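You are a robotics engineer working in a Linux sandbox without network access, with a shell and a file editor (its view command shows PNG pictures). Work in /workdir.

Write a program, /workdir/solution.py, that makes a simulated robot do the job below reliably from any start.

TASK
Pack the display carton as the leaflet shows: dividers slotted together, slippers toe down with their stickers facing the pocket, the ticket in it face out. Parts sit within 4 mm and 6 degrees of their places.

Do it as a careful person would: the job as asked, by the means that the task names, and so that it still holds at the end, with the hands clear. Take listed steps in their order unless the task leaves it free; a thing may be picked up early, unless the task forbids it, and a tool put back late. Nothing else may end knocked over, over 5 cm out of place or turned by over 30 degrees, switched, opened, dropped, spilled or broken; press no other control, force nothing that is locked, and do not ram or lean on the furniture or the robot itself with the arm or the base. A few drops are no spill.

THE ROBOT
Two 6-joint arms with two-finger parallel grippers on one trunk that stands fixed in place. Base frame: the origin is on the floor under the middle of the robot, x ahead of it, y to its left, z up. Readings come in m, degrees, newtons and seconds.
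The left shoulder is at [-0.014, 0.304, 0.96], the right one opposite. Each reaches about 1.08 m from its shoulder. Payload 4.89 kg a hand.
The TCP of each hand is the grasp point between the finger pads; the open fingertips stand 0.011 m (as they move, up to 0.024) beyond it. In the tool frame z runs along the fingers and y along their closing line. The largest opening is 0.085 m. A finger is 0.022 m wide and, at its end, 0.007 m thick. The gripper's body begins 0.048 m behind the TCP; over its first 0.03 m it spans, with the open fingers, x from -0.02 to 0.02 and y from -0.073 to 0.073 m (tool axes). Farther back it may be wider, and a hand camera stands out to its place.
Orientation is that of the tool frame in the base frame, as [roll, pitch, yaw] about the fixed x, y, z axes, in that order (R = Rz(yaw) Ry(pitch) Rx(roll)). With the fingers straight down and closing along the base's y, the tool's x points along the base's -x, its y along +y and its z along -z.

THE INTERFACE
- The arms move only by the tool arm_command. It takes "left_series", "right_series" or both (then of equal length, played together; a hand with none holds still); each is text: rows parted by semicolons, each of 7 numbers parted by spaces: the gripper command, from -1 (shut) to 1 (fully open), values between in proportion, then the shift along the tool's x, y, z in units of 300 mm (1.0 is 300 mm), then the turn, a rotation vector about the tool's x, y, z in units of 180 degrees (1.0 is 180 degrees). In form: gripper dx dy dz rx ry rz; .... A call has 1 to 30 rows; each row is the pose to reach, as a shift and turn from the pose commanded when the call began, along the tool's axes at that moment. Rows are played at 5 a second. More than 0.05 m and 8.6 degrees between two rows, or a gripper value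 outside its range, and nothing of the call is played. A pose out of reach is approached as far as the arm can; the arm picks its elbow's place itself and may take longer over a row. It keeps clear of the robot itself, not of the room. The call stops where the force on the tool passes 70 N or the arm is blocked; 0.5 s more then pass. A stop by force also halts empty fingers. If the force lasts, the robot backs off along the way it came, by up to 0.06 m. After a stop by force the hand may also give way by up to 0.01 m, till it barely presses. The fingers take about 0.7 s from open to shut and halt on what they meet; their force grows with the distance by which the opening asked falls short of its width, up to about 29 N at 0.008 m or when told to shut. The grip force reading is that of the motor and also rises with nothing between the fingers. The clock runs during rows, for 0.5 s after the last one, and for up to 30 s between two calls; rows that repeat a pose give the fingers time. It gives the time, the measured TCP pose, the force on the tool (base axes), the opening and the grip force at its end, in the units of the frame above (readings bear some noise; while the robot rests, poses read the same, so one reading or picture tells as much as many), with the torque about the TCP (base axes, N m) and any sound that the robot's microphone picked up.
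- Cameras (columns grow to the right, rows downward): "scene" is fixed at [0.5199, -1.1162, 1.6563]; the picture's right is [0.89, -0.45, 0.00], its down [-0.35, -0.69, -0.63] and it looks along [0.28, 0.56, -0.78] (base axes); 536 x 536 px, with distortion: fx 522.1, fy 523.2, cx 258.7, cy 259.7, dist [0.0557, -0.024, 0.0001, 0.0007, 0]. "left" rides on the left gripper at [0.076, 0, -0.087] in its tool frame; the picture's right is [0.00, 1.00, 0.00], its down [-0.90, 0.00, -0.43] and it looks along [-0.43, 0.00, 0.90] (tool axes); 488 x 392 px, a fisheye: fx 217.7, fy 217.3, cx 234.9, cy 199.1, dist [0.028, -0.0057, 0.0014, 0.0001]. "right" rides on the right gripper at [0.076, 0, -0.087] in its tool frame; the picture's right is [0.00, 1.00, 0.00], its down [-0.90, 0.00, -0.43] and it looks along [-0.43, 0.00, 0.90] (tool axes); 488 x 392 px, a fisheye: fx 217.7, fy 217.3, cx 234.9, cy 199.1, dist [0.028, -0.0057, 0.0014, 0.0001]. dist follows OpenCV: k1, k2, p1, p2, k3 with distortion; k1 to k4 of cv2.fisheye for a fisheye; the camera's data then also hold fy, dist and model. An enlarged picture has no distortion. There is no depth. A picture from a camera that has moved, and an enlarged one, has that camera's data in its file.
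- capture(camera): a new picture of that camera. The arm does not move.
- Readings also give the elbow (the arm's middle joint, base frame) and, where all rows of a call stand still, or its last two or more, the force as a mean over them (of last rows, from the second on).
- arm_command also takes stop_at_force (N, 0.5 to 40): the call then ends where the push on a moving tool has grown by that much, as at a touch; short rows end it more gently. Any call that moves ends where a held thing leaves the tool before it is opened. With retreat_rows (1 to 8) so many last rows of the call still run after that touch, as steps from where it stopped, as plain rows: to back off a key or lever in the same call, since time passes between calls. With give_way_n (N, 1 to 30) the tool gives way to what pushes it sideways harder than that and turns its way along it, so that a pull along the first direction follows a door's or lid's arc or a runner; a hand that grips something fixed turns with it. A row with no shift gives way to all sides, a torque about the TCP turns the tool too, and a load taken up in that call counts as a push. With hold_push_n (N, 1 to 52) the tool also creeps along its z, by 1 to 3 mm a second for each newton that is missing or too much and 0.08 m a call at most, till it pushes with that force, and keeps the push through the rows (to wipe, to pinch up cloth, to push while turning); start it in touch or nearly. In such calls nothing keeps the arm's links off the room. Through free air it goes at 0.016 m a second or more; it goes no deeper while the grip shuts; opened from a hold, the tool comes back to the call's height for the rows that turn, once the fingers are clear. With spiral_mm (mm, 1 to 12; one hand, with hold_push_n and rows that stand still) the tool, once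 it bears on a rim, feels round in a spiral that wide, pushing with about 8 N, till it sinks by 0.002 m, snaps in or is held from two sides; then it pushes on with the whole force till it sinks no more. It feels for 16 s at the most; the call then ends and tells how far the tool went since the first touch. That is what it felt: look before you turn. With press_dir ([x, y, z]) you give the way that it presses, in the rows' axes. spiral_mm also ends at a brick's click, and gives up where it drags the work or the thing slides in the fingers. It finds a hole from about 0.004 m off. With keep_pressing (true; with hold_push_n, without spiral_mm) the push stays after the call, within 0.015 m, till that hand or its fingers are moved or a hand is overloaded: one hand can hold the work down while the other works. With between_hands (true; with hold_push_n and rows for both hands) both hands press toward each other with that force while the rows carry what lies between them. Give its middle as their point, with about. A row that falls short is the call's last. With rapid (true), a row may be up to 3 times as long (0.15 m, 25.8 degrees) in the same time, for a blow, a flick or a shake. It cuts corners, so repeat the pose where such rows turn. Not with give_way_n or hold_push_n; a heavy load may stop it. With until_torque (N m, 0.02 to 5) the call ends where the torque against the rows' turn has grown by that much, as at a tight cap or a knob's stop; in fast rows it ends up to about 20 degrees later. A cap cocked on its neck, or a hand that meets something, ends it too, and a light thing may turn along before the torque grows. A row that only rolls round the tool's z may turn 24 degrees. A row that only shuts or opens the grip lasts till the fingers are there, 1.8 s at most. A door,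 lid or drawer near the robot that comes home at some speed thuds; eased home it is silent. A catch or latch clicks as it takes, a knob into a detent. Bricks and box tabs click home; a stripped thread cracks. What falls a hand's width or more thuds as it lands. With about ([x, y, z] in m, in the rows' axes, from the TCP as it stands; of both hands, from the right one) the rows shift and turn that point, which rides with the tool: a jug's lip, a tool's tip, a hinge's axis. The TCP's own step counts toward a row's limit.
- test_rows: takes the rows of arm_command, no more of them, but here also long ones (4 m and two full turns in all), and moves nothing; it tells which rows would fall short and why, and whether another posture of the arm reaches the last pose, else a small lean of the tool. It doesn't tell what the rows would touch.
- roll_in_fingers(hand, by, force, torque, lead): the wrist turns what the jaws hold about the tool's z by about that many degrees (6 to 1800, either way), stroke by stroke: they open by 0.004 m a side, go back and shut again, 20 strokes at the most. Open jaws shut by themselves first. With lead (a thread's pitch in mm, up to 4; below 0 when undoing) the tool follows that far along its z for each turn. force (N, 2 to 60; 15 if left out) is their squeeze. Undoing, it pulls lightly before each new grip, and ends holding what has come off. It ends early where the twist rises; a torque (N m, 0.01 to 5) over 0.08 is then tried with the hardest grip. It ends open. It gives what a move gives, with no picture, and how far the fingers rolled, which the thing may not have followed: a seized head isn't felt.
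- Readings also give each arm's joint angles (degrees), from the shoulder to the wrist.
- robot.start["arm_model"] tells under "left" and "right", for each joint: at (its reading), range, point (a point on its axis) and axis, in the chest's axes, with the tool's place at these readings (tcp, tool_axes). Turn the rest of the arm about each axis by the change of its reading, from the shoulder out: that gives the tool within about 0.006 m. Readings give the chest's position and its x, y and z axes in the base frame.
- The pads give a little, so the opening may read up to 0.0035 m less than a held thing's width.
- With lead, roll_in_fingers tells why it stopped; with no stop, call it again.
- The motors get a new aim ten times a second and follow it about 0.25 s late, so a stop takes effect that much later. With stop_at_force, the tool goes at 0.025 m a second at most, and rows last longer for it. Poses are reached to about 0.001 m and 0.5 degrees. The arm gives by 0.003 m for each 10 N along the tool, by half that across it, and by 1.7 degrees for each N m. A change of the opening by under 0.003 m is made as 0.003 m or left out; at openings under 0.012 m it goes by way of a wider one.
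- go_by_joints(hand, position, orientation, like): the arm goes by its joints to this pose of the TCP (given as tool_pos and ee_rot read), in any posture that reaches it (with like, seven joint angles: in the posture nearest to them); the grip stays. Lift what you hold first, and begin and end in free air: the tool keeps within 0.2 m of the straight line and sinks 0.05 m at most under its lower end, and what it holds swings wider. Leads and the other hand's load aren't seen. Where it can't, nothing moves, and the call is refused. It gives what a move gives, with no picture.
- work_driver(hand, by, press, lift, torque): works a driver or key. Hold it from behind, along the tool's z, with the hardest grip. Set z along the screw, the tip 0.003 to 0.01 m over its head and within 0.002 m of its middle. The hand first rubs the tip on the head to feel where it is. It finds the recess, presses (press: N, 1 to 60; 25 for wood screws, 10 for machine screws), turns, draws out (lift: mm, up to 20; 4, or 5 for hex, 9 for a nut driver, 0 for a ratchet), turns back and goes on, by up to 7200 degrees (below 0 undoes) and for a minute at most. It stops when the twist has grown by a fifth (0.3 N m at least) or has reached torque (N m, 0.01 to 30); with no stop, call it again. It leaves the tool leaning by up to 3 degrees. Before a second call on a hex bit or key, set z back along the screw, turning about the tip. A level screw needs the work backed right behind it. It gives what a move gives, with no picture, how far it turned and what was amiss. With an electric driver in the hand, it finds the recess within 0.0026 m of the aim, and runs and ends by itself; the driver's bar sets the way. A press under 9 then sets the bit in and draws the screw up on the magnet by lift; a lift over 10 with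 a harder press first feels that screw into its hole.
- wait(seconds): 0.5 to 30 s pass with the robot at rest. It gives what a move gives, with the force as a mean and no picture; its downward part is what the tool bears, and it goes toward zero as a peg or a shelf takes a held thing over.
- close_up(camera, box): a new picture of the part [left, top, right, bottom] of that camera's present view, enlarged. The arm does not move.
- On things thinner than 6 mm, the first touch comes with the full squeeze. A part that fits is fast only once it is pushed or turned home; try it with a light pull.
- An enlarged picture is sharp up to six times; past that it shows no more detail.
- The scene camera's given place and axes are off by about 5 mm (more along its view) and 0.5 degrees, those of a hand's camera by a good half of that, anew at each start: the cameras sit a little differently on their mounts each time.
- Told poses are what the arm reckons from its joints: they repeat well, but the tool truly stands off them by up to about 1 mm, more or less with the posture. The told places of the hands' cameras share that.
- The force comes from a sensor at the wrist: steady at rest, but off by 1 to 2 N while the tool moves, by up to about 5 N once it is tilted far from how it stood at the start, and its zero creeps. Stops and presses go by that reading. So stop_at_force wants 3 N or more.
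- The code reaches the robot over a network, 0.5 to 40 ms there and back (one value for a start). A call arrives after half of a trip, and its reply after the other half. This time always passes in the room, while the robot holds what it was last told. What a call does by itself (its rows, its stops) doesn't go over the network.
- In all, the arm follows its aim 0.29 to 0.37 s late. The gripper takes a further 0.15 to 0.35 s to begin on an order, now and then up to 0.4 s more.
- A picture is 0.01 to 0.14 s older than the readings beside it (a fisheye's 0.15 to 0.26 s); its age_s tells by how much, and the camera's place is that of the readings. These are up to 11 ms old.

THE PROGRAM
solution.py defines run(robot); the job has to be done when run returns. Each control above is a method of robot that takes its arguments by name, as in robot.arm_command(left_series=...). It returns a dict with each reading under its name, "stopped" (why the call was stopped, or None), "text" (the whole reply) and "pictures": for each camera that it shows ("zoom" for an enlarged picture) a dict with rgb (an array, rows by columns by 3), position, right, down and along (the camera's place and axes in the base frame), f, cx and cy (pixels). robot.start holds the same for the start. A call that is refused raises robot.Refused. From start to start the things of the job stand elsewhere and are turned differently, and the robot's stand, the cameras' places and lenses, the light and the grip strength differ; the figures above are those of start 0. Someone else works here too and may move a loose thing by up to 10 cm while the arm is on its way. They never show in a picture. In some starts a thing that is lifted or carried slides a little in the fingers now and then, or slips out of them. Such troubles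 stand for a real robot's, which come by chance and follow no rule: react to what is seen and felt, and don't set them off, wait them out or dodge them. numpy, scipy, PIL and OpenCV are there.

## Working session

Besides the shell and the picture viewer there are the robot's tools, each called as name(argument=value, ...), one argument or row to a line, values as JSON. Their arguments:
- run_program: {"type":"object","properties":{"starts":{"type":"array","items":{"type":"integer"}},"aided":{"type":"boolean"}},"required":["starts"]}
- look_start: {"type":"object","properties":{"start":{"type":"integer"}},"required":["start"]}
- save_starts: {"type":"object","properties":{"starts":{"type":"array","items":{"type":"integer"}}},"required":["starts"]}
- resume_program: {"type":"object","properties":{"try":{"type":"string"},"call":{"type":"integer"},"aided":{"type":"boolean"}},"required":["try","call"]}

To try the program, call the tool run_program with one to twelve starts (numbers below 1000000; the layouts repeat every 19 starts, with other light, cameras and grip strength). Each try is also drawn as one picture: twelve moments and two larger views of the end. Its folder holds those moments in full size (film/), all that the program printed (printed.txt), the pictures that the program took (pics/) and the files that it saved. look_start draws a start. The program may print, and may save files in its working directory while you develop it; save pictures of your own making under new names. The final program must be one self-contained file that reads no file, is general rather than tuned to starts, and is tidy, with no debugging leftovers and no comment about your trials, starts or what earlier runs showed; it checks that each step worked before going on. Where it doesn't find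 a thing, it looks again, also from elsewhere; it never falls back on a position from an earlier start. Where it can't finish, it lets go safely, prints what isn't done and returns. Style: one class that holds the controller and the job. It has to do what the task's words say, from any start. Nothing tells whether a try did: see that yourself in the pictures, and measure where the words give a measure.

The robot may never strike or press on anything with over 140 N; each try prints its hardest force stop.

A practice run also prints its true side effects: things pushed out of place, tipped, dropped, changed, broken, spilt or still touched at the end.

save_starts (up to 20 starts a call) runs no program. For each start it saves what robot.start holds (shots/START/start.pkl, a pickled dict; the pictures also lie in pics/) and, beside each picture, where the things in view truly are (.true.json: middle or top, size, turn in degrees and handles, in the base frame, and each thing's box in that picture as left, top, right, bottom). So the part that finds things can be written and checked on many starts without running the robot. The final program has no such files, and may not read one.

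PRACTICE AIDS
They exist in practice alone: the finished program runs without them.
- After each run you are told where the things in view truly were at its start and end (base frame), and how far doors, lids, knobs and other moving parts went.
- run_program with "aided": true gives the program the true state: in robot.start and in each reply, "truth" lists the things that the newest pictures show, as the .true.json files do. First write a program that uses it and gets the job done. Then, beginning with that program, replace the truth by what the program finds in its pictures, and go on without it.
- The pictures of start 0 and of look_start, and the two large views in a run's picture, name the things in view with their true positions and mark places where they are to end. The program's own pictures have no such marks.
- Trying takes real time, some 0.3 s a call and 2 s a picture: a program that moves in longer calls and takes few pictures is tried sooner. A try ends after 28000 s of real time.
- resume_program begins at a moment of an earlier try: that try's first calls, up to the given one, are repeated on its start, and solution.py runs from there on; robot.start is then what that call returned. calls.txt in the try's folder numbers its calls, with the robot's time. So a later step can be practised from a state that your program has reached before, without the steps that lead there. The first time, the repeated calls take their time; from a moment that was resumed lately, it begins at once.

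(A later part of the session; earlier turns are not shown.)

View /workdir/dev/m0.png

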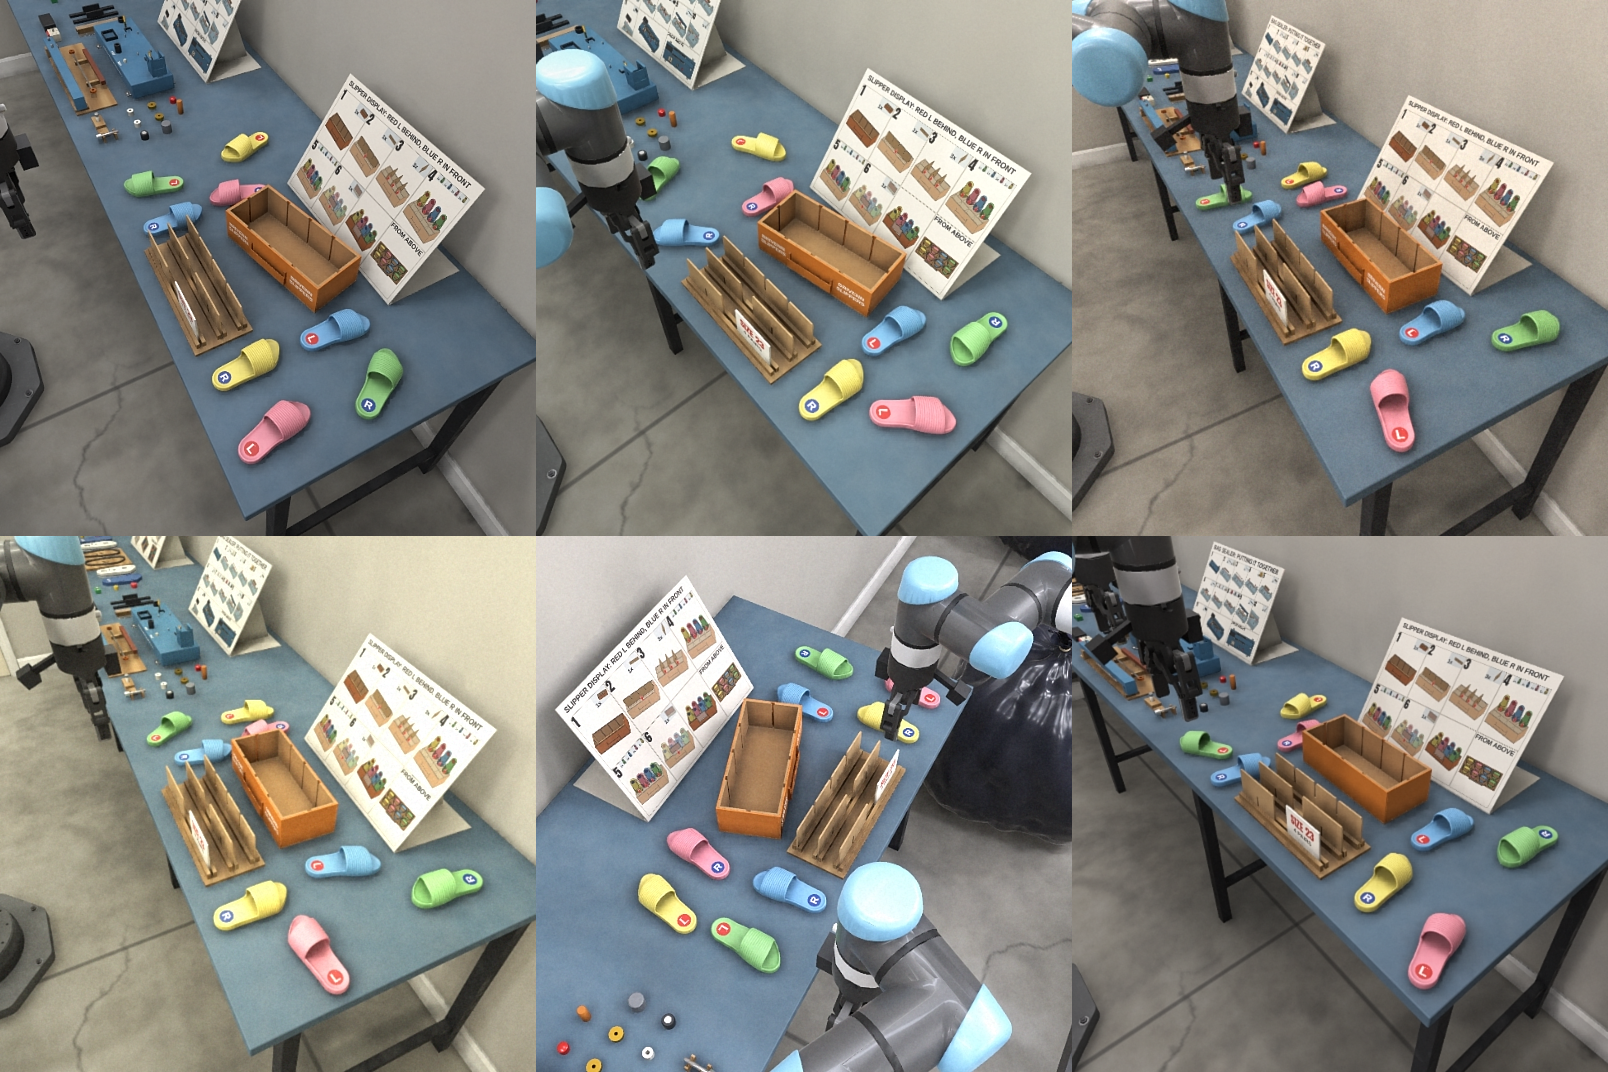

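View /workdir/dev/m1.png

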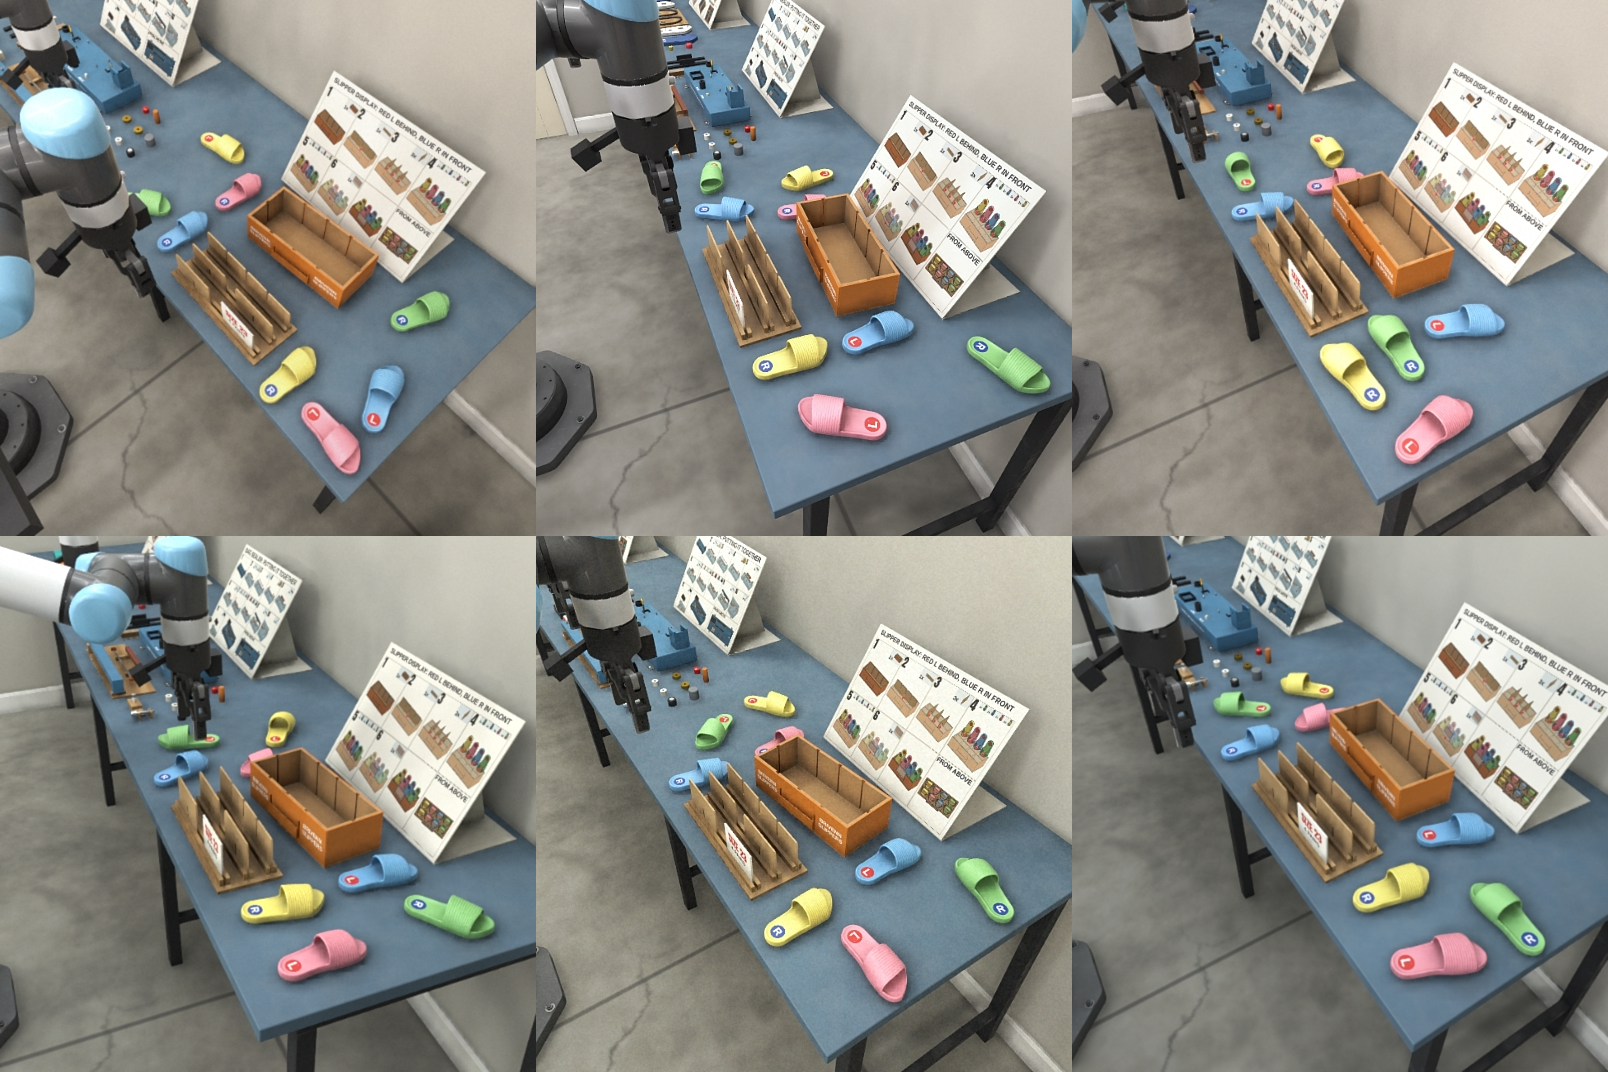

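View /workdir/dev/m2.png

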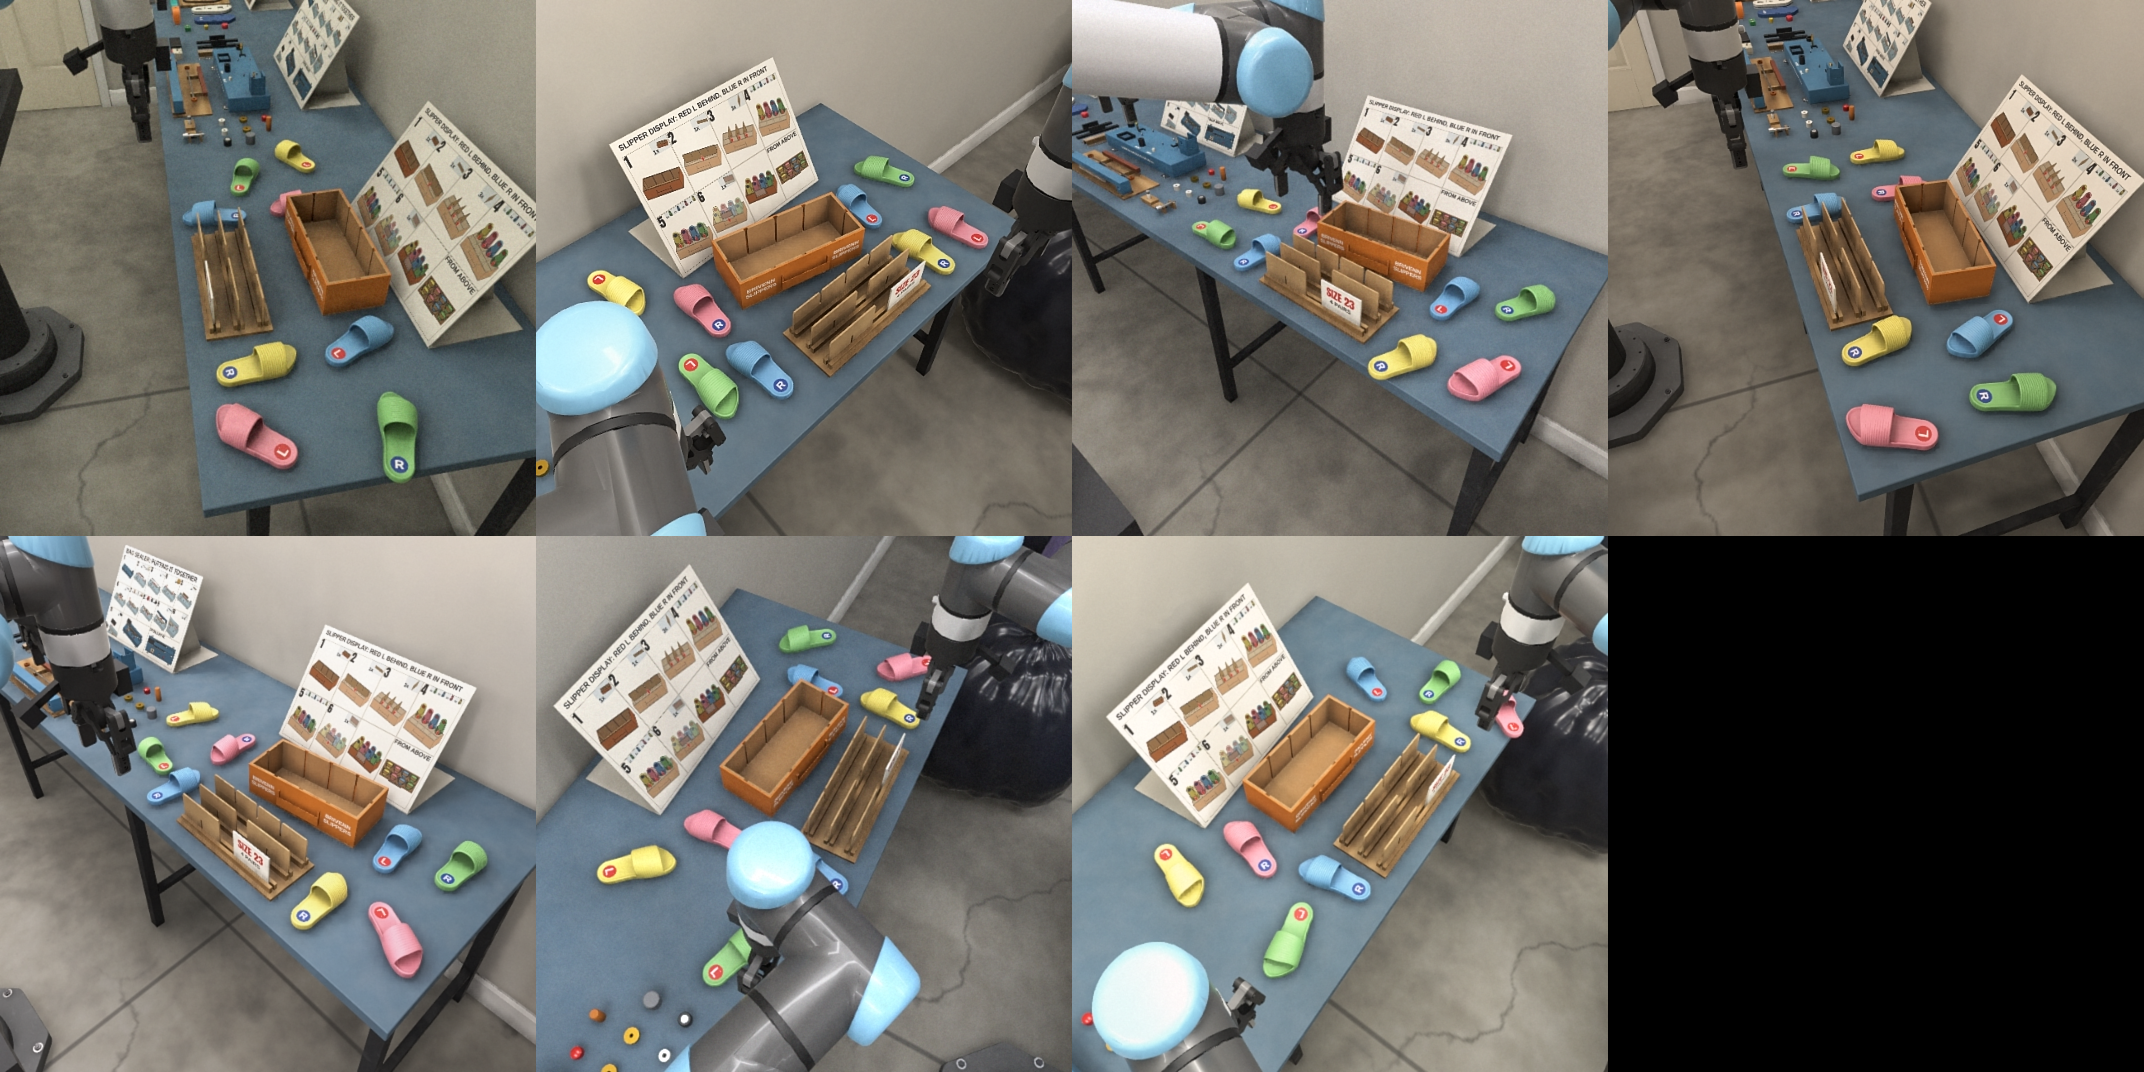

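```bash
cd /workdir && python3 -c "
import json,pickle
for s in range(19):
    d={}
    for c in ['scene','right','left']:
        for t in json.load(open(f'shots/{s}/pics/000_{c}.true.json'))['things']:
            d[t['name']]=t
    print(s,' | '.join(f\"{n.split()[0][0]}{n.split()[1][0]} {t['centre'][0]:.3f} {t['centre'][1]:.3f} {t['yaw']:4.0f}\" for n,t in sorted(d.items()) if 'slipper' in n))
for s in range(19):
    st=pickle.load(open(f'shots/{s}/start.pkl','rb'))
    p=st['pictures']['right']
    print(s,st['right_joint angles'],st['left_joint angles'],p['rgb'].shape,p['f'],p['cx'],p['cy'],p['model'],p['position']-st['right_tool_pos'],p['along'], st['pictures']['scene']['f'], st['right_ee_rot'])
"
cat > solution.py <<'EOF'
import numpy as np, pickle
def proj(c,p):
    d=np.array(p)-c['position']
    x,y,z=d@c['right'],d@c['down'],d@c['along']
    return c['cx']+c['f']*x/z, c['cy']+c['f']*y/z
def run(robot):
    print([a for a in dir(robot) if not a.startswith('_')])
    c=robot.start['pictures']['scene']
    for box in [(275,85,480,290),(290,95,390,195),(375,130,475,230),(275,150,375,250),(350,180,450,280),(245,185,395,335),(170,225,320,375)]:
        r=robot.close_up(camera='scene',box=list(box))
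        print(r['text']); print(r.keys()); print({k:(v if k!='rgb' else v.shape) for k,v in r['pictures']['zoom'].items()})
    r=robot.arm_command(right_series='1 0 0 0.05 0 0 0')
    print(r['text']); print(r.keys(), r['pictures'].keys())
    r=robot.test_rows(right_series='1 0 0 0.05 0 0 0; 1 -3 0 0 0 0 0')
    print(r)
EOF
```

```text
0 lb 0.899 -0.699  -93 | lg 0.724 -0.132   70 | lp 0.696 -0.821  -77 | ly 0.995 -0.104  106 | rb 0.724 -0.268  -91 | rg 0.911 -0.831  -58 | rp 0.900 -0.258   71 | ry 0.711 -0.688  -86
1 lb 0.882 -0.636  -93 | lg 0.755 0.023  -61 | lp 0.783 -0.775 -133 | ly 1.015 -0.041 -149 | rb 0.708 -0.173   45 | rg 0.998 -0.751   89 | rp 0.922 -0.199  -91 | ry 0.708 -0.653  -91
2 lb 0.903 -0.661  -84 | lg 0.700 -0.030  -94 | lp 0.730 -0.783  -22 | ly 0.939 -0.024  -78 | rb 0.746 -0.159  -74 | rg 1.047 -0.765  -97 | rp 0.937 -0.137   84 | ry 0.706 -0.645  -85
3 lb 0.893 -0.636 -106 | lg 0.716 -0.052  -58 | lp 0.753 -0.781    5 | ly 0.936 -0.069  -96 | rb 0.764 -0.193  -99 | rg 1.041 -0.763   83 | rp 0.940 -0.172   96 | ry 0.691 -0.652  -88
4 lb 0.908 -0.623  -94 | lg 0.725 -0.064   88 | lp 0.712 -0.781  -98 | ly 0.898 -0.059 -104 | rb 0.707 -0.196  -87 | rg 0.928 -0.758   86 | rp 0.903 -0.181 -102 | ry 0.715 -0.665  -97
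5 lb 0.894 -0.677  -94 | lg 0.676 -0.110   28 | lp 0.679 -0.852  -70 | ly 0.987 -0.103   94 | rb 0.692 -0.254  -99 | rg 0.990 -0.807   82 | rp 0.889 -0.224  -88 | ry 0.711 -0.703  -80
6 lb 0.782 -0.787  -67 | lg 0.697 -0.055 -141 | lp 0.652 -0.774  179 | ly 0.977 -0.030 -166 | rb 0.722 -0.197  -90 | rg 0.991 -0.718 -106 | rp 0.906 -0.188  -89 | ry 0.672 -0.635  -90
7 lb 0.883 -0.642  -85 | lg 0.728 0.009  163 | lp 0.741 -0.779   56 | ly 0.966 -0.099   94 | rb 0.716 -0.154 -116 | rg 1.062 -0.788 -159 | rp 0.910 -0.223  -99 | ry 0.710 -0.636  -90
8 lb 0.945 -0.730 -109 | lg 0.751 -0.084   -6 | lp 0.772 -0.872  -79 | ly 0.988 -0.096  179 | rb 0.745 -0.244 -102 | rg 0.807 -0.713   -3 | rp 0.941 -0.238 -101 | ry 0.709 -0.728    7
9 lb 0.911 -0.689  -92 | lg 0.746 -0.069   69 | lp 0.730 -0.834  -86 | ly 0.969 -0.103  -34 | rb 0.693 -0.197  -68 | rg 0.967 -0.826 -141 | rp 0.884 -0.249   89 | ry 0.722 -0.702  -97
10 lb 0.896 -0.639  -88 | lg 0.808 -0.070  128 | lp 0.741 -0.790 -178 | ly 0.985 -0.040 -142 | rb 0.701 -0.209  -98 | rg 1.006 -0.783  -16 | rp 0.918 -0.207  -83 | ry 0.684 -0.655  -84
11 lb 0.949 -0.602 -111 | lg 0.785 0.002   48 | lp 0.749 -0.790 -111 | ly 0.965 -0.006   38 | rb 0.741 -0.147  -88 | rg 0.896 -0.790   -4 | rp 0.933 -0.148   76 | ry 0.770 -0.648  -98
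12 lb 0.903 -0.678  -64 | lg 0.786 -0.116  -22 | lp 0.681 -0.828   48 | ly 0.933 -0.046   27 | rb 0.691 -0.262   78 | rg 0.903 -0.865  -20 | rp 0.898 -0.257   88 | ry 0.712 -0.698  -82
13 lb 0.886 -0.628  -99 | lg 0.766 -0.101   92 | lp 0.690 -0.738  -84 | ly 1.053 -0.093  102 | rb 0.726 -0.187  -86 | rg 0.920 -0.762  -68 | rp 0.901 -0.191  -91 | ry 0.697 -0.628  -87
14 lb 0.854 -0.644  -93 | lg 0.681 -0.051 -175 | lp 0.703 -0.788   68 | ly 0.859 -0.022   12 | rb 0.697 -0.201  -90 | rg 0.935 -0.769 -117 | rp 0.883 -0.214  -86 | ry 0.645 -0.654 -115
15 lb 0.894 -0.667  110 | lg 0.719 -0.058 -110 | lp 0.669 -0.794   62 | ly 0.905 -0.037  -90 | rb 0.694 -0.219  -86 | rg 0.886 -0.798 -102 | rp 0.909 -0.212  -97 | ry 0.707 -0.627  -77
16 lb 0.911 -0.657  -83 | lg 0.728 -0.052  -11 | lp 0.732 -0.779  153 | ly 0.911 0.032 -110 | rb 0.693 -0.184  -93 | rg 0.965 -0.774  -91 | rp 0.893 -0.160   91 | ry 0.696 -0.638  -87
17 lb 0.904 -0.598  -91 | lg 0.745 0.035  158 | lp 0.724 -0.747  -48 | ly 1.005 -0.020  132 | rb 0.693 -0.166  -97 | rg 0.982 -0.720  -50 | rp 0.901 -0.154  -91 | ry 0.712 -0.610 -100
18 lb 0.952 -0.730 -114 | lg 0.704 -0.114   15 | lp 0.634 -0.832 -130 | ly 0.962 -0.091   74 | rb 0.708 -0.260  -81 | rg 0.801 -0.825  178 | rp 0.884 -0.215 -107 | ry 0.723 -0.695  -93
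0 [-23.2, -17.0, 0.0, 115.3, 98.3, 90.0, -23.1] [32.6, 11.5, 0.0, 81.9, 93.6, 90.0, 32.5] (392, 488, 3) 217.7 234.9 199.1 fisheye [-0.076  -0.0003  0.0864] [ 4.302e-01 -7.000e-04 -9.028e-01] 522.1 [180.0, 0.0, -180.0]
1 [-10.4, -3.6, 0.0, 109.0, 105.4, 90.1, -10.4] [23.5, 16.6, 0.0, 88.7, 105.3, 90.0, 23.4] (392, 488, 3) 217.7 234.9 199.1 fisheye [-0.0765 -0.0002  0.0864] [ 0.429  -0.0023 -0.9033] 550.3 [-179.9, 0.0, 180.0]
2 [-15.9, 6.6, 0.0, 100.4, 107.0, 90.0, -15.9] [23.3, 14.9, 0.0, 80.7, 95.6, 90.0, 23.3] (392, 488, 3) 217.7 234.9 199.1 fisheye [-0.0757 -0.0001  0.0863] [ 4.307e-01  2.000e-04 -9.025e-01] 491.2 [-180.0, 0.1, 180.0]
3 [-11.0, -3.4, 0.0, 109.9, 106.7, 90.1, -11.0] [22.5, 15.4, 0.0, 89.3, 104.6, 90.0, 22.5] (392, 488, 3) 217.7 234.9 199.1 fisheye [-0.0764  0.      0.0863] [ 0.4327 -0.0037 -0.9015] 487.1 [-179.8, 0.1, -180.0]
4 [-15.2, 8.2, 0.0, 92.6, 100.8, 90.0, -15.3] [27.5, 5.6, 0.0, 88.8, 94.5, 89.9, 27.5] (392, 488, 3) 217.7 234.9 199.1 fisheye [-0.0767 -0.0005  0.0862] [ 4.309e-01  9.000e-04 -9.024e-01] 730.5 [180.0, 0.0, 180.0]
5 [-20.9, -9.2, 0.0, 108.2, 99.0, 90.0, -21.0] [29.4, 22.8, 0.0, 78.3, 101.1, 90.0, 29.4] (392, 488, 3) 217.7 234.9 199.1 fisheye [-7.61e-02  1.00e-04  8.67e-02] [ 0.4311 -0.0013 -0.9023] 511.0 [-180.0, 0.0, 180.0]
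6 [-20.5, -10.4, 0.0, 104.9, 94.4, 90.0, -20.5] [19.5, 25.7, 0.0, 77.7, 103.4, 89.9, 19.4] (392, 488, 3) 217.7 234.9 199.1 fisheye [-0.0765  0.      0.0864] [ 4.311e-01 -1.000e-04 -9.023e-01] 492.9 [-180.0, 0.0, -180.0]
7 [-30.1, 0.9, 0.0, 98.4, 99.3, 90.0, -30.1] [29.5, 8.2, 0.0, 86.9, 95.2, 90.0, 29.6] (392, 488, 3) 217.7 234.9 199.1 fisheye [-0.0765 -0.0005  0.0863] [ 0.4302 -0.0016 -0.9027] 500.4 [180.0, 0.1, 179.9]
8 [-14.7, 2.0, 0.0, 97.8, 99.9, 90.0, -14.6] [20.8, 27.0, 0.0, 75.0, 102.0, 90.0, 20.8] (392, 488, 3) 217.7 234.9 199.1 fisheye [-0.0766 -0.0007  0.0862] [ 0.4319 -0.0016 -0.9019] 512.6 [-180.0, 0.0, -180.0]
9 [-20.2, 12.4, 0.0, 94.7, 107.2, 90.0, -20.1] [29.1, 21.9, 0.0, 75.2, 97.1, 90.0, 29.1] (392, 488, 3) 217.7 234.9 199.1 fisheye [-0.0758  0.0005  0.0867] [ 0.4303 -0.0013 -0.9026] 730.5 [-180.0, 0.0, 179.9]
10 [-11.8, -3.2, 0.0, 101.9, 98.7, 90.1, -11.8] [25.9, 18.0, 0.0, 78.7, 96.6, 90.0, 25.8] (392, 488, 3) 217.7 234.9 199.1 fisheye [-0.0761  0.      0.0864] [ 0.4304 -0.0014 -0.9026] 538.0 [-179.9, 0.0, 180.0]
11 [-20.2, -6.8, 0.0, 106.9, 100.0, 90.0, -20.2] [13.1, 14.4, 0.0, 86.2, 100.6, 90.0, 13.1] (392, 488, 3) 217.7 234.9 199.1 fisheye [-0.0761 -0.0005  0.0866] [ 0.4307  0.0014 -0.9025] 539.7 [-180.0, 0.0, -180.0]
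12 [-19.3, 0.5, 0.0, 94.6, 95.1, 90.0, -19.3] [21.1, 19.1, 0.0, 85.3, 104.3, 90.0, 21.0] (392, 488, 3) 217.7 234.9 199.1 fisheye [-0.0762  0.0004  0.0866] [ 4.307e-01 -9.000e-04 -9.025e-01] 534.2 [180.0, 0.0, 180.0]
13 [-17.5, -15.4, 0.0, 109.5, 94.2, 90.1, -17.5] [21.9, 14.1, 0.0, 87.7, 101.7, 90.0, 21.9] (392, 488, 3) 217.7 234.9 199.1 fisheye [-7.65e-02 -1.00e-04  8.62e-02] [ 0.4325 -0.0022 -0.9016] 543.9 [-179.9, 0.1, -180.0]
14 [-20.5, 3.0, 0.0, 99.8, 102.8, 90.0, -20.4] [25.9, 18.0, 0.0, 77.9, 95.8, 90.0, 26.0] (392, 488, 3) 217.7 234.9 199.1 fisheye [-0.0757  0.0002  0.0865] [ 4.300e-01 -3.000e-04 -9.028e-01] 466.4 [180.0, 0.0, 179.9]
15 [-15.8, -4.6, 0.0, 105.4, 100.8, 90.0, -15.8] [27.8, 20.3, 0.0, 77.1, 97.3, 90.0, 27.7] (392, 488, 3) 217.7 234.9 199.1 fisheye [-0.0756  0.0003  0.0862] [ 4.291e-01 -5.000e-04 -9.032e-01] 512.0 [-180.0, 0.0, 180.0]
16 [-19.1, -17.6, 0.0, 110.4, 92.7, 90.0, -19.1] [26.3, 19.5, 0.0, 83.9, 103.4, 89.9, 26.3] (392, 488, 3) 217.7 234.9 199.1 fisheye [-0.0764  0.0005  0.0865] [ 0.428   0.0018 -0.9038] 514.1 [180.0, -0.1, -179.9]
17 [-14.9, 7.8, 0.0, 97.0, 104.8, 90.0, -14.9] [20.7, 27.9, 0.0, 73.7, 101.7, 90.0, 20.7] (392, 488, 3) 217.7 234.9 199.1 fisheye [-0.0769  0.0005  0.0864] [ 0.4292 -0.0035 -0.9032] 533.2 [-180.0, 0.0, -180.0]
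18 [-24.4, 2.5, 0.0, 91.9, 94.4, 90.0, -24.4] [17.7, 17.6, 0.0, 79.7, 97.3, 90.0, 17.8] (392, 488, 3) 217.7 234.9 199.1 fisheye [-0.0756  0.      0.0867] [ 4.305e-01 -4.000e-04 -9.026e-01] 562.5 [180.0, 0.0, -180.0]
```

run_program(
  starts=[16],
  aided=true,
)

```text
start 16: the program ran to its end; ended at 1 s after 9 calls; force stops 0; side effects: none; picture: runs/002_start16/film.png
truly, at the start (base frame, m): display carton middle [0.894, -0.441, 0.782], turned -83.0 degrees; long divider middle [0.738, -0.42, 0.786], turned -90.0 degrees; size ticket middle [0.648, -0.497, 0.789], turned -90.0 degrees; short divider middle [0.693, -0.343, 0.786], turned -90.0 degrees; short divider middle [0.693, -0.497, 0.786], turned -90.0 degrees; short divider middle [0.648, -0.343, 0.786], turned -90.0 degrees; left yellow toddler slipper middle [0.911, 0.032, 0.766], turned -110.0 degrees; right yellow toddler slipper middle [0.696, -0.638, 0.766], turned -87.0 degrees; left pink toddler slipper middle [0.732, -0.779, 0.766], turned 153.0 degrees; right pink toddler slipper middle [0.893, -0.16, 0.766], turned 91.0 degrees; left blue toddler slipper middle [0.911, -0.657, 0.766], turned -83.0 degrees; right blue toddler slipper middle [0.693, -0.184, 0.766], turned -93.0 degrees; left green toddler slipper middle [0.728, -0.052, 0.766], turned -11.0 degrees; right green toddler slipper middle [0.965, -0.774, 0.766], turned -91.0 degrees; hinge pin middle [0.679, 0.16, 0.757], turned -90.0 degrees; cartridge fuse middle [0.675, 0.234, 0.759], turned -90.0 degrees
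truly, at the end (base frame, m): display carton middle [0.894, -0.441, 0.782], turned -83.0 degrees; long divider middle [0.738, -0.42, 0.786], turned -90.0 degrees; size ticket middle [0.648, -0.497, 0.789], turned -90.0 degrees; short divider middle [0.693, -0.343, 0.786], turned -90.0 degrees; short divider middle [0.693, -0.497, 0.786], turned -90.0 degrees; short divider middle [0.648, -0.343, 0.786], turned -90.0 degrees; left yellow toddler slipper middle [0.911, 0.032, 0.766], turned -110.0 degrees; right yellow toddler slipper middle [0.696, -0.638, 0.766], turned -87.0 degrees; left pink toddler slipper middle [0.732, -0.779, 0.766], turned 153.0 degrees; right pink toddler slipper middle [0.893, -0.16, 0.766], turned 91.0 degrees; left blue toddler slipper middle [0.911, -0.657, 0.766], turned -83.0 degrees; right blue toddler slipper middle [0.693, -0.184, 0.766], turned -93.0 degrees; left green toddler slipper middle [0.728, -0.052, 0.766], turned -11.0 degrees; right green toddler slipper middle [0.965, -0.774, 0.766], turned -91.0 degrees; hinge pin middle [0.679, 0.16, 0.757], turned -90.0 degrees; cartridge fuse middle [0.675, 0.234, 0.759], turned -90.0 degrees
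sture reaches the last pose from here)', 'truth': [{'name': 'display carton', 'centre': [0.894, -0.441, 0.782], 'size': [0.287, 0.135, 0.085], 'yaw': -83.0, 'tilt': 0, 'foot_top_z': [0.74, 0.825]}, {'name': 'long divider', 'centre': [0.738, -0.42, 0.786], 'size': [0.279, 0.003, 0.076], 'yaw': -90.0, 'tilt': 0, 'foot_top_z': [0.748, 0.824]}, {'name': 'size ticket', 'centre': [0.648, -0.497, 0.789], 'size': [0.1, 0.003, 0.082], 'yaw': -90.0, 'tilt': 0, 'foot_top_z': [0.748, 0.83]}, {'name': 'short divider', 'centre': [0.693, -0.343, 0.786], 'size': [0.119, 0.003, 0.076], 'yaw': -90.0, 'tilt': 0, 'foot_top_z': [0.748, 0.824]}, {'name': 'short divider', 'centre': [0.693, -0.497, 0.786], 'size': [0.119, 0.003, 0.076], 'yaw': -90.0, 'tilt': 0, 'foot_top_z': [0.748, 0.824]}, {'name': 'short divider', 'centre': [0.648, -0.343, 0.786], 'size': [0.119, 0.003, 0.076], 'yaw': -90.0, 'tilt': 0, 'foot_top_z': [0.748, 0.824]}, {'name': 'left yellow toddler slipper', 'centre': [0.911, 0.032, 0.766], 'size': [0.062, 0.151, 0.052], 'yaw': -110.0, 'tilt': 0, 'foot_top_z': [0.74, 0.792]}, {'name': 'right yellow toddler slipper', 'centre': [0.696, -0.638, 0.766], 'size': [0.062, 0.151, 0.052], 'yaw': -87.0, 'tilt': 0, 'foot_top_z': [0.74, 0.792]}, {'name': 'left pink toddler slipper', 'centre': [0.732, -0.779, 0.766], 'size': [0.062, 0.151, 0.052], 'yaw': 153.0, 'tilt': 0, 'foot_top_z': [0.74, 0.792]}, {'name': 'right pink toddler slipper', 'centre': [0.893, -0.16, 0.766], 'size': [0.062, 0.151, 0.052], 'yaw': 91.0, 'tilt': 0, 'foot_top_z': [0.74, 0.792]}, {'name': 'left blue toddler slipper', 'centre': [0.911, -0.657, 0.766], 'size': [0.062, 0.151, 0.052], 'yaw': -83.0, 'tilt': 0, 'foot_top_z': [0.74, 0.792]}, {'name': 'right blue toddler slipper', 'centre': [0.693, -0.184, 0.766], 'size':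 [0.062, 0.151, 0.052], 'yaw': -93.0, 'tilt': 0, 'foot_top_z': [0.74, 0.792]}, {'name': 'left green toddler slipper', 'centre': [0.728, -0.052, 0.766], 'size': [0.062, 0.151, 0.052], 'yaw': -11.0, 'tilt': 0, 'foot_top_z': [0.74, 0.792]}, {'name': 'right green toddler slipper', 'centre': [0.965, -0.774, 0.766], 'size': [0.062, 0.151, 0.052], 'yaw': -91.0, 'tilt': 0, 'foot_top_z': [0.74, 0.792]}, {'name': 'hinge pin', 'centre': [0.679, 0.16, 0.757], 'size': [0.016, 0.061, 0.016], 'yaw': -90.0, 'tilt': 0, 'foot_top_z': [0.749, 0.765]}, {'name': 'cartridge fuse', 'centre': [0.675, 0.234, 0.759], 'size': [0.01, 0.01, 0.038], 'yaw': -90.0, 'tilt': 0, 'foot_top_z': [0.74, 0.778]}], 'pictures': {}}
```

```bash
cd /workdir && ls -R runs/002_start16 | head -60; cut -c1-900 runs/002_start16/printed.txt | head -120; cat runs/002_start16/calls.txt
```

```text
runs/002_start16:
calls.txt
film
film.png
pics
printed.txt
solution.py

runs/002_start16/film:
00_0s.png
01_0s.png
02_0s.png
03_0s.png
04_0s.png
05_0s.png
06_1s.png
07_1s.png
08_1s.png
09_1s.png
10_1s.png
11_1s.png

runs/002_start16/pics:
000_left.json
000_left.png
000_right.json
000_right.png
000_scene.json
000_scene.png
001_zoom.json
001_zoom.png
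002_zoom.json
002_zoom.png
003_zoom.json
003_zoom.png
004_zoom.json
004_zoom.png
005_zoom.json
005_zoom.png
006_zoom.json
006_zoom.png
007_zoom.json
007_zoom.png
['Refused', 'start']
2.63 times; it has an f, cx and cy of its own
dict_keys(['stopped', 'text', '2.63 times; it has an f, cx and cy of its own', 'truth', 'pictures'])
{'position': array([ 0.2045, -0.9918,  1.5422]), 'right': array([ 0.7251, -0.6887,  0.    ]), 'down': array([-0.4577, -0.4819, -0.7472]), 'along': array([ 0.5146,  0.5418, -0.6646]), 'f': 1353.8, 'cx': -41.7, 'cy': 456.3, 'age_s': 0.034, 'rgb': (536, 536, 3)}
5.38 times; it has an f, cx and cy of its own
dict_keys(['stopped', 'text', '5.38 times; it has an f, cx and cy of its own', 'truth', 'pictures'])
{'position': array([ 0.2045, -0.9918,  1.5422]), 'right': array([ 0.7251, -0.6887,  0.    ]), 'down': array([-0.4577, -0.4819, -0.7472]), 'along': array([ 0.5146,  0.5418, -0.6646]), 'f': 2767.3, 'cx': -167.7, 'cy': 880.9, 'age_s': 0.02, 'rgb': (536, 536, 3)}
5.40 times; it has an f, cx and cy of its own
dict_keys(['stopped', 'text', '5.40 times; it has an f, cx and cy of its own', 'truth', 'pictures'])
{'position': array([ 0.2045, -0.9918,  1.5422]), 'right': array([ 0.7251, -0.6887,  0.    ]), 'down': array([-0.4577, -0.4819, -0.7472]), 'along': array([ 0.5146,  0.5418, -0.6646]), 'f': 2776.4, 'cx': -622.3, 'cy': 694.3, 'age_s': 0.04, 'rgb': (536, 536, 3)}
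5.37 times; it has an f, cx and cy of its own
dict_keys(['stopped', 'text', '5.37 times; it has an f, cx and cy of its own', 'truth', 'pictures'])
{'position': array([ 0.2045, -0.9918,  1.5422]), 'right': array([ 0.7251, -0.6887,  0.    ]), 'down': array([-0.4577, -0.4819, -0.7472]), 'along': array([ 0.5146,  0.5418, -0.6646]), 'f': 2762.9, 'cx': -87.3, 'cy': 587.1, 'age_s': 0.027, 'rgb': (536, 536, 3)}
5.39 times; it has an f, cx and cy of its own
dict_keys(['stopped', 'text', '5.39 times; it has an f, cx and cy of its own', 'truth', 'pictures'])
{'position': array([ 0.2045, -0.9918,  1.5422]), 'right': array([ 0.7251, -0.6887,  0.    ]), 'down': array([-0.4577, -0.4819, -0.7472]), 'along': array([ 0.5146,  0.5418, -0.6646]), 'f': 2769.7, 'cx': -488.5, 'cy': 427.0, 'age_s': 0.013, 'rgb': (536, 536, 3)}
3.58 times; it has an f, cx and cy of its own
dict_keys(['stopped', 'text', '3.58 times; it has an f, cx and cy of its own', 'truth', 'pictures'])
{'position': array([ 0.2045, -0.9918,  1.5422]), 'right': array([ 0.7251, -0.6887,  0.    ]), 'down': array([-0.4577, -0.4819, -0.7472]), 'along': array([ 0.5146,  0.5418, -0.6646]), 'f': 1842.9, 'cx': 49.3, 'cy': 266.9, 'age_s': 0.023, 'rgb': (536, 536, 3)}
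3.58 times; it has an f, cx and cy of its own
dict_keys(['stopped', 'text', '3.58 times; it has an f, cx and cy of its own', 'truth', 'pictures'])
{'position': array([ 0.2045, -0.9918,  1.5422]), 'right': array([ 0.7251, -0.6887,  0.    ]), 'down': array([-0.4577, -0.4819, -0.7472]), 'along': array([ 0.5146,  0.5418, -0.6646]), 'f': 1839.9, 'cx': 316.9, 'cy': 124.6, 'age_s': 0.043, 'rgb': (536, 536, 3)}
t: 0.9
left_tool_pos: [0.5595, 0.0239, 1.0281]
left_ee_rot: [-179.9, 0.0, 180.0]
left_force: [-0.1, 0.0, 0.0]
left_ft_torque: [-0.01, -0.03, 0.0]
left_opening: 0.0853
left_grasp_force: 0.1
left_joint angles: [26.3, 19.5, 0.0, 83.9, 103.4, 89.9, 26.3]
left_elbow: [0.184, 0.351, 1.361]
right_tool_pos: [0.4462, -0.4115, 1.0886]
right_ee_rot: [179.9, -0.1, -179.9]
right_force: [-0.3, 0.4, -0.1]
right_ft_torque: [-0.06, -0.06, 0.01]
right_opening: 0.0853
right_grasp_force: 0.0
right_joint angles: [-19.1, -17.5, 0.0, 112.5, 94.9, 90.0, -19.1]
right_elbow: [-0.0579, -0.3719, 1.3649]
right joints allow a turn about the tool's z of: [190.0, -150.0]
chest position: [0.0001, 0.0, 0.9601]
chest axes: [[1.0, 0.0, 0.0], [0.0, 1.0, 0.0], [0.0, 0.0, 1.0]]
dict_keys(['stopped', 'text', 't', 'left_tool_pos', 'left_ee_rot', 'left_force', 'left_ft_torque', 'left_opening', 'left_grasp_force', 'left_joint angles', 'left_elbow', 'right_tool_pos', 'right_ee_rot', 'right_force', 'right_ft_torque', 'right_opening', 'right_grasp_force', 'right_joint angles', 'right_elbow', "right joints allow a turn about the tool's z of", 'chest position', 'chest axes', 'truth', 'pictures']) dict_keys([])
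{'stopped': None, 'text': 'right hand would fall short: row 2 (row 2: joint 3 at its end (1 is at the shoulder); short by 0.443 m and 0.0 degrees; no clear posture reaches the last pose from here)', 'right hand would fall short': 'row 2 (row 2: joint 3 at its end (1 is at the shoulder); short by 0.443 m and 0.0 degrees; no clear posture reaches the last pose from here)', 'truth': [{'name': 'display carton', 'centre': [0.894, -0.441, 0.782], 'size': [0.287, 0.135, 0.085], 'yaw': -83.0, 'tilt': 0, 'foot_top_z': [0.74, 0.825]}, {'name': 'long divider', 'centre': [0.738, -0.42, 0.786], 'size': [0.279, 0.003, 0.076], 'yaw': -90.0, 'tilt': 0, 'foot_top_z': [0.748, 0.824]}, {'name': 'size ticket', 'centre': [0.648, -0.497, 0.789], 'size': [0.1, 0.003, 0.082], 'yaw': -90.0, 'tilt': 0, 'foot_top_z': [0.748, 0.83]}, {'name': 'short divider', 'centre': [0.693, -0.343, 0.786], 'size': [0.119, 0.003,
1 0.0 s close_up
2 0.1 s close_up
3 0.1 s close_up
4 0.1 s close_up
5 0.1 s close_up
6 0.1 s close_up
7 0.1 s close_up
8 0.9 s arm_command
9 1.0 s test_rows
```

```bash
cd /workdir && cat > dev/mont.py <<'EOF'
import sys
from PIL import Image, ImageDraw
def mont(out, files, cols=3, scale=1.0):
    ims=[Image.open(f).convert('RGB') for f in files]
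    w=max(i.width for i in ims);h=max(i.height for i in ims)
    w=int(w*scale);h=int(h*scale)
    rows=(len(ims)+cols-1)//cols
    W=Image.new('RGB',(w*min(cols,len(ims)),h*rows))
    for i,(im,f) in enumerate(zip(ims,files)):
        if scale!=1: im=im.resize((int(im.width*scale),int(im.height*scale)),Image.LANCZOS)
        ImageDraw.Draw(im).text((3,3),f.split('/')[-1],fill=(255,255,0))
        W.paste(im,(w*(i%cols),h*(i//cols)))
    W.save(out)
if __name__=='__main__':
    mont(sys.argv[1],sys.argv[4:],int(sys.argv[2]),float(sys.argv[3]))
EOF
python3 dev/mont.py dev/a.png 3 1 runs/002_start16/pics/00[2-7]_zoom.png
```

```text
(no output)
```

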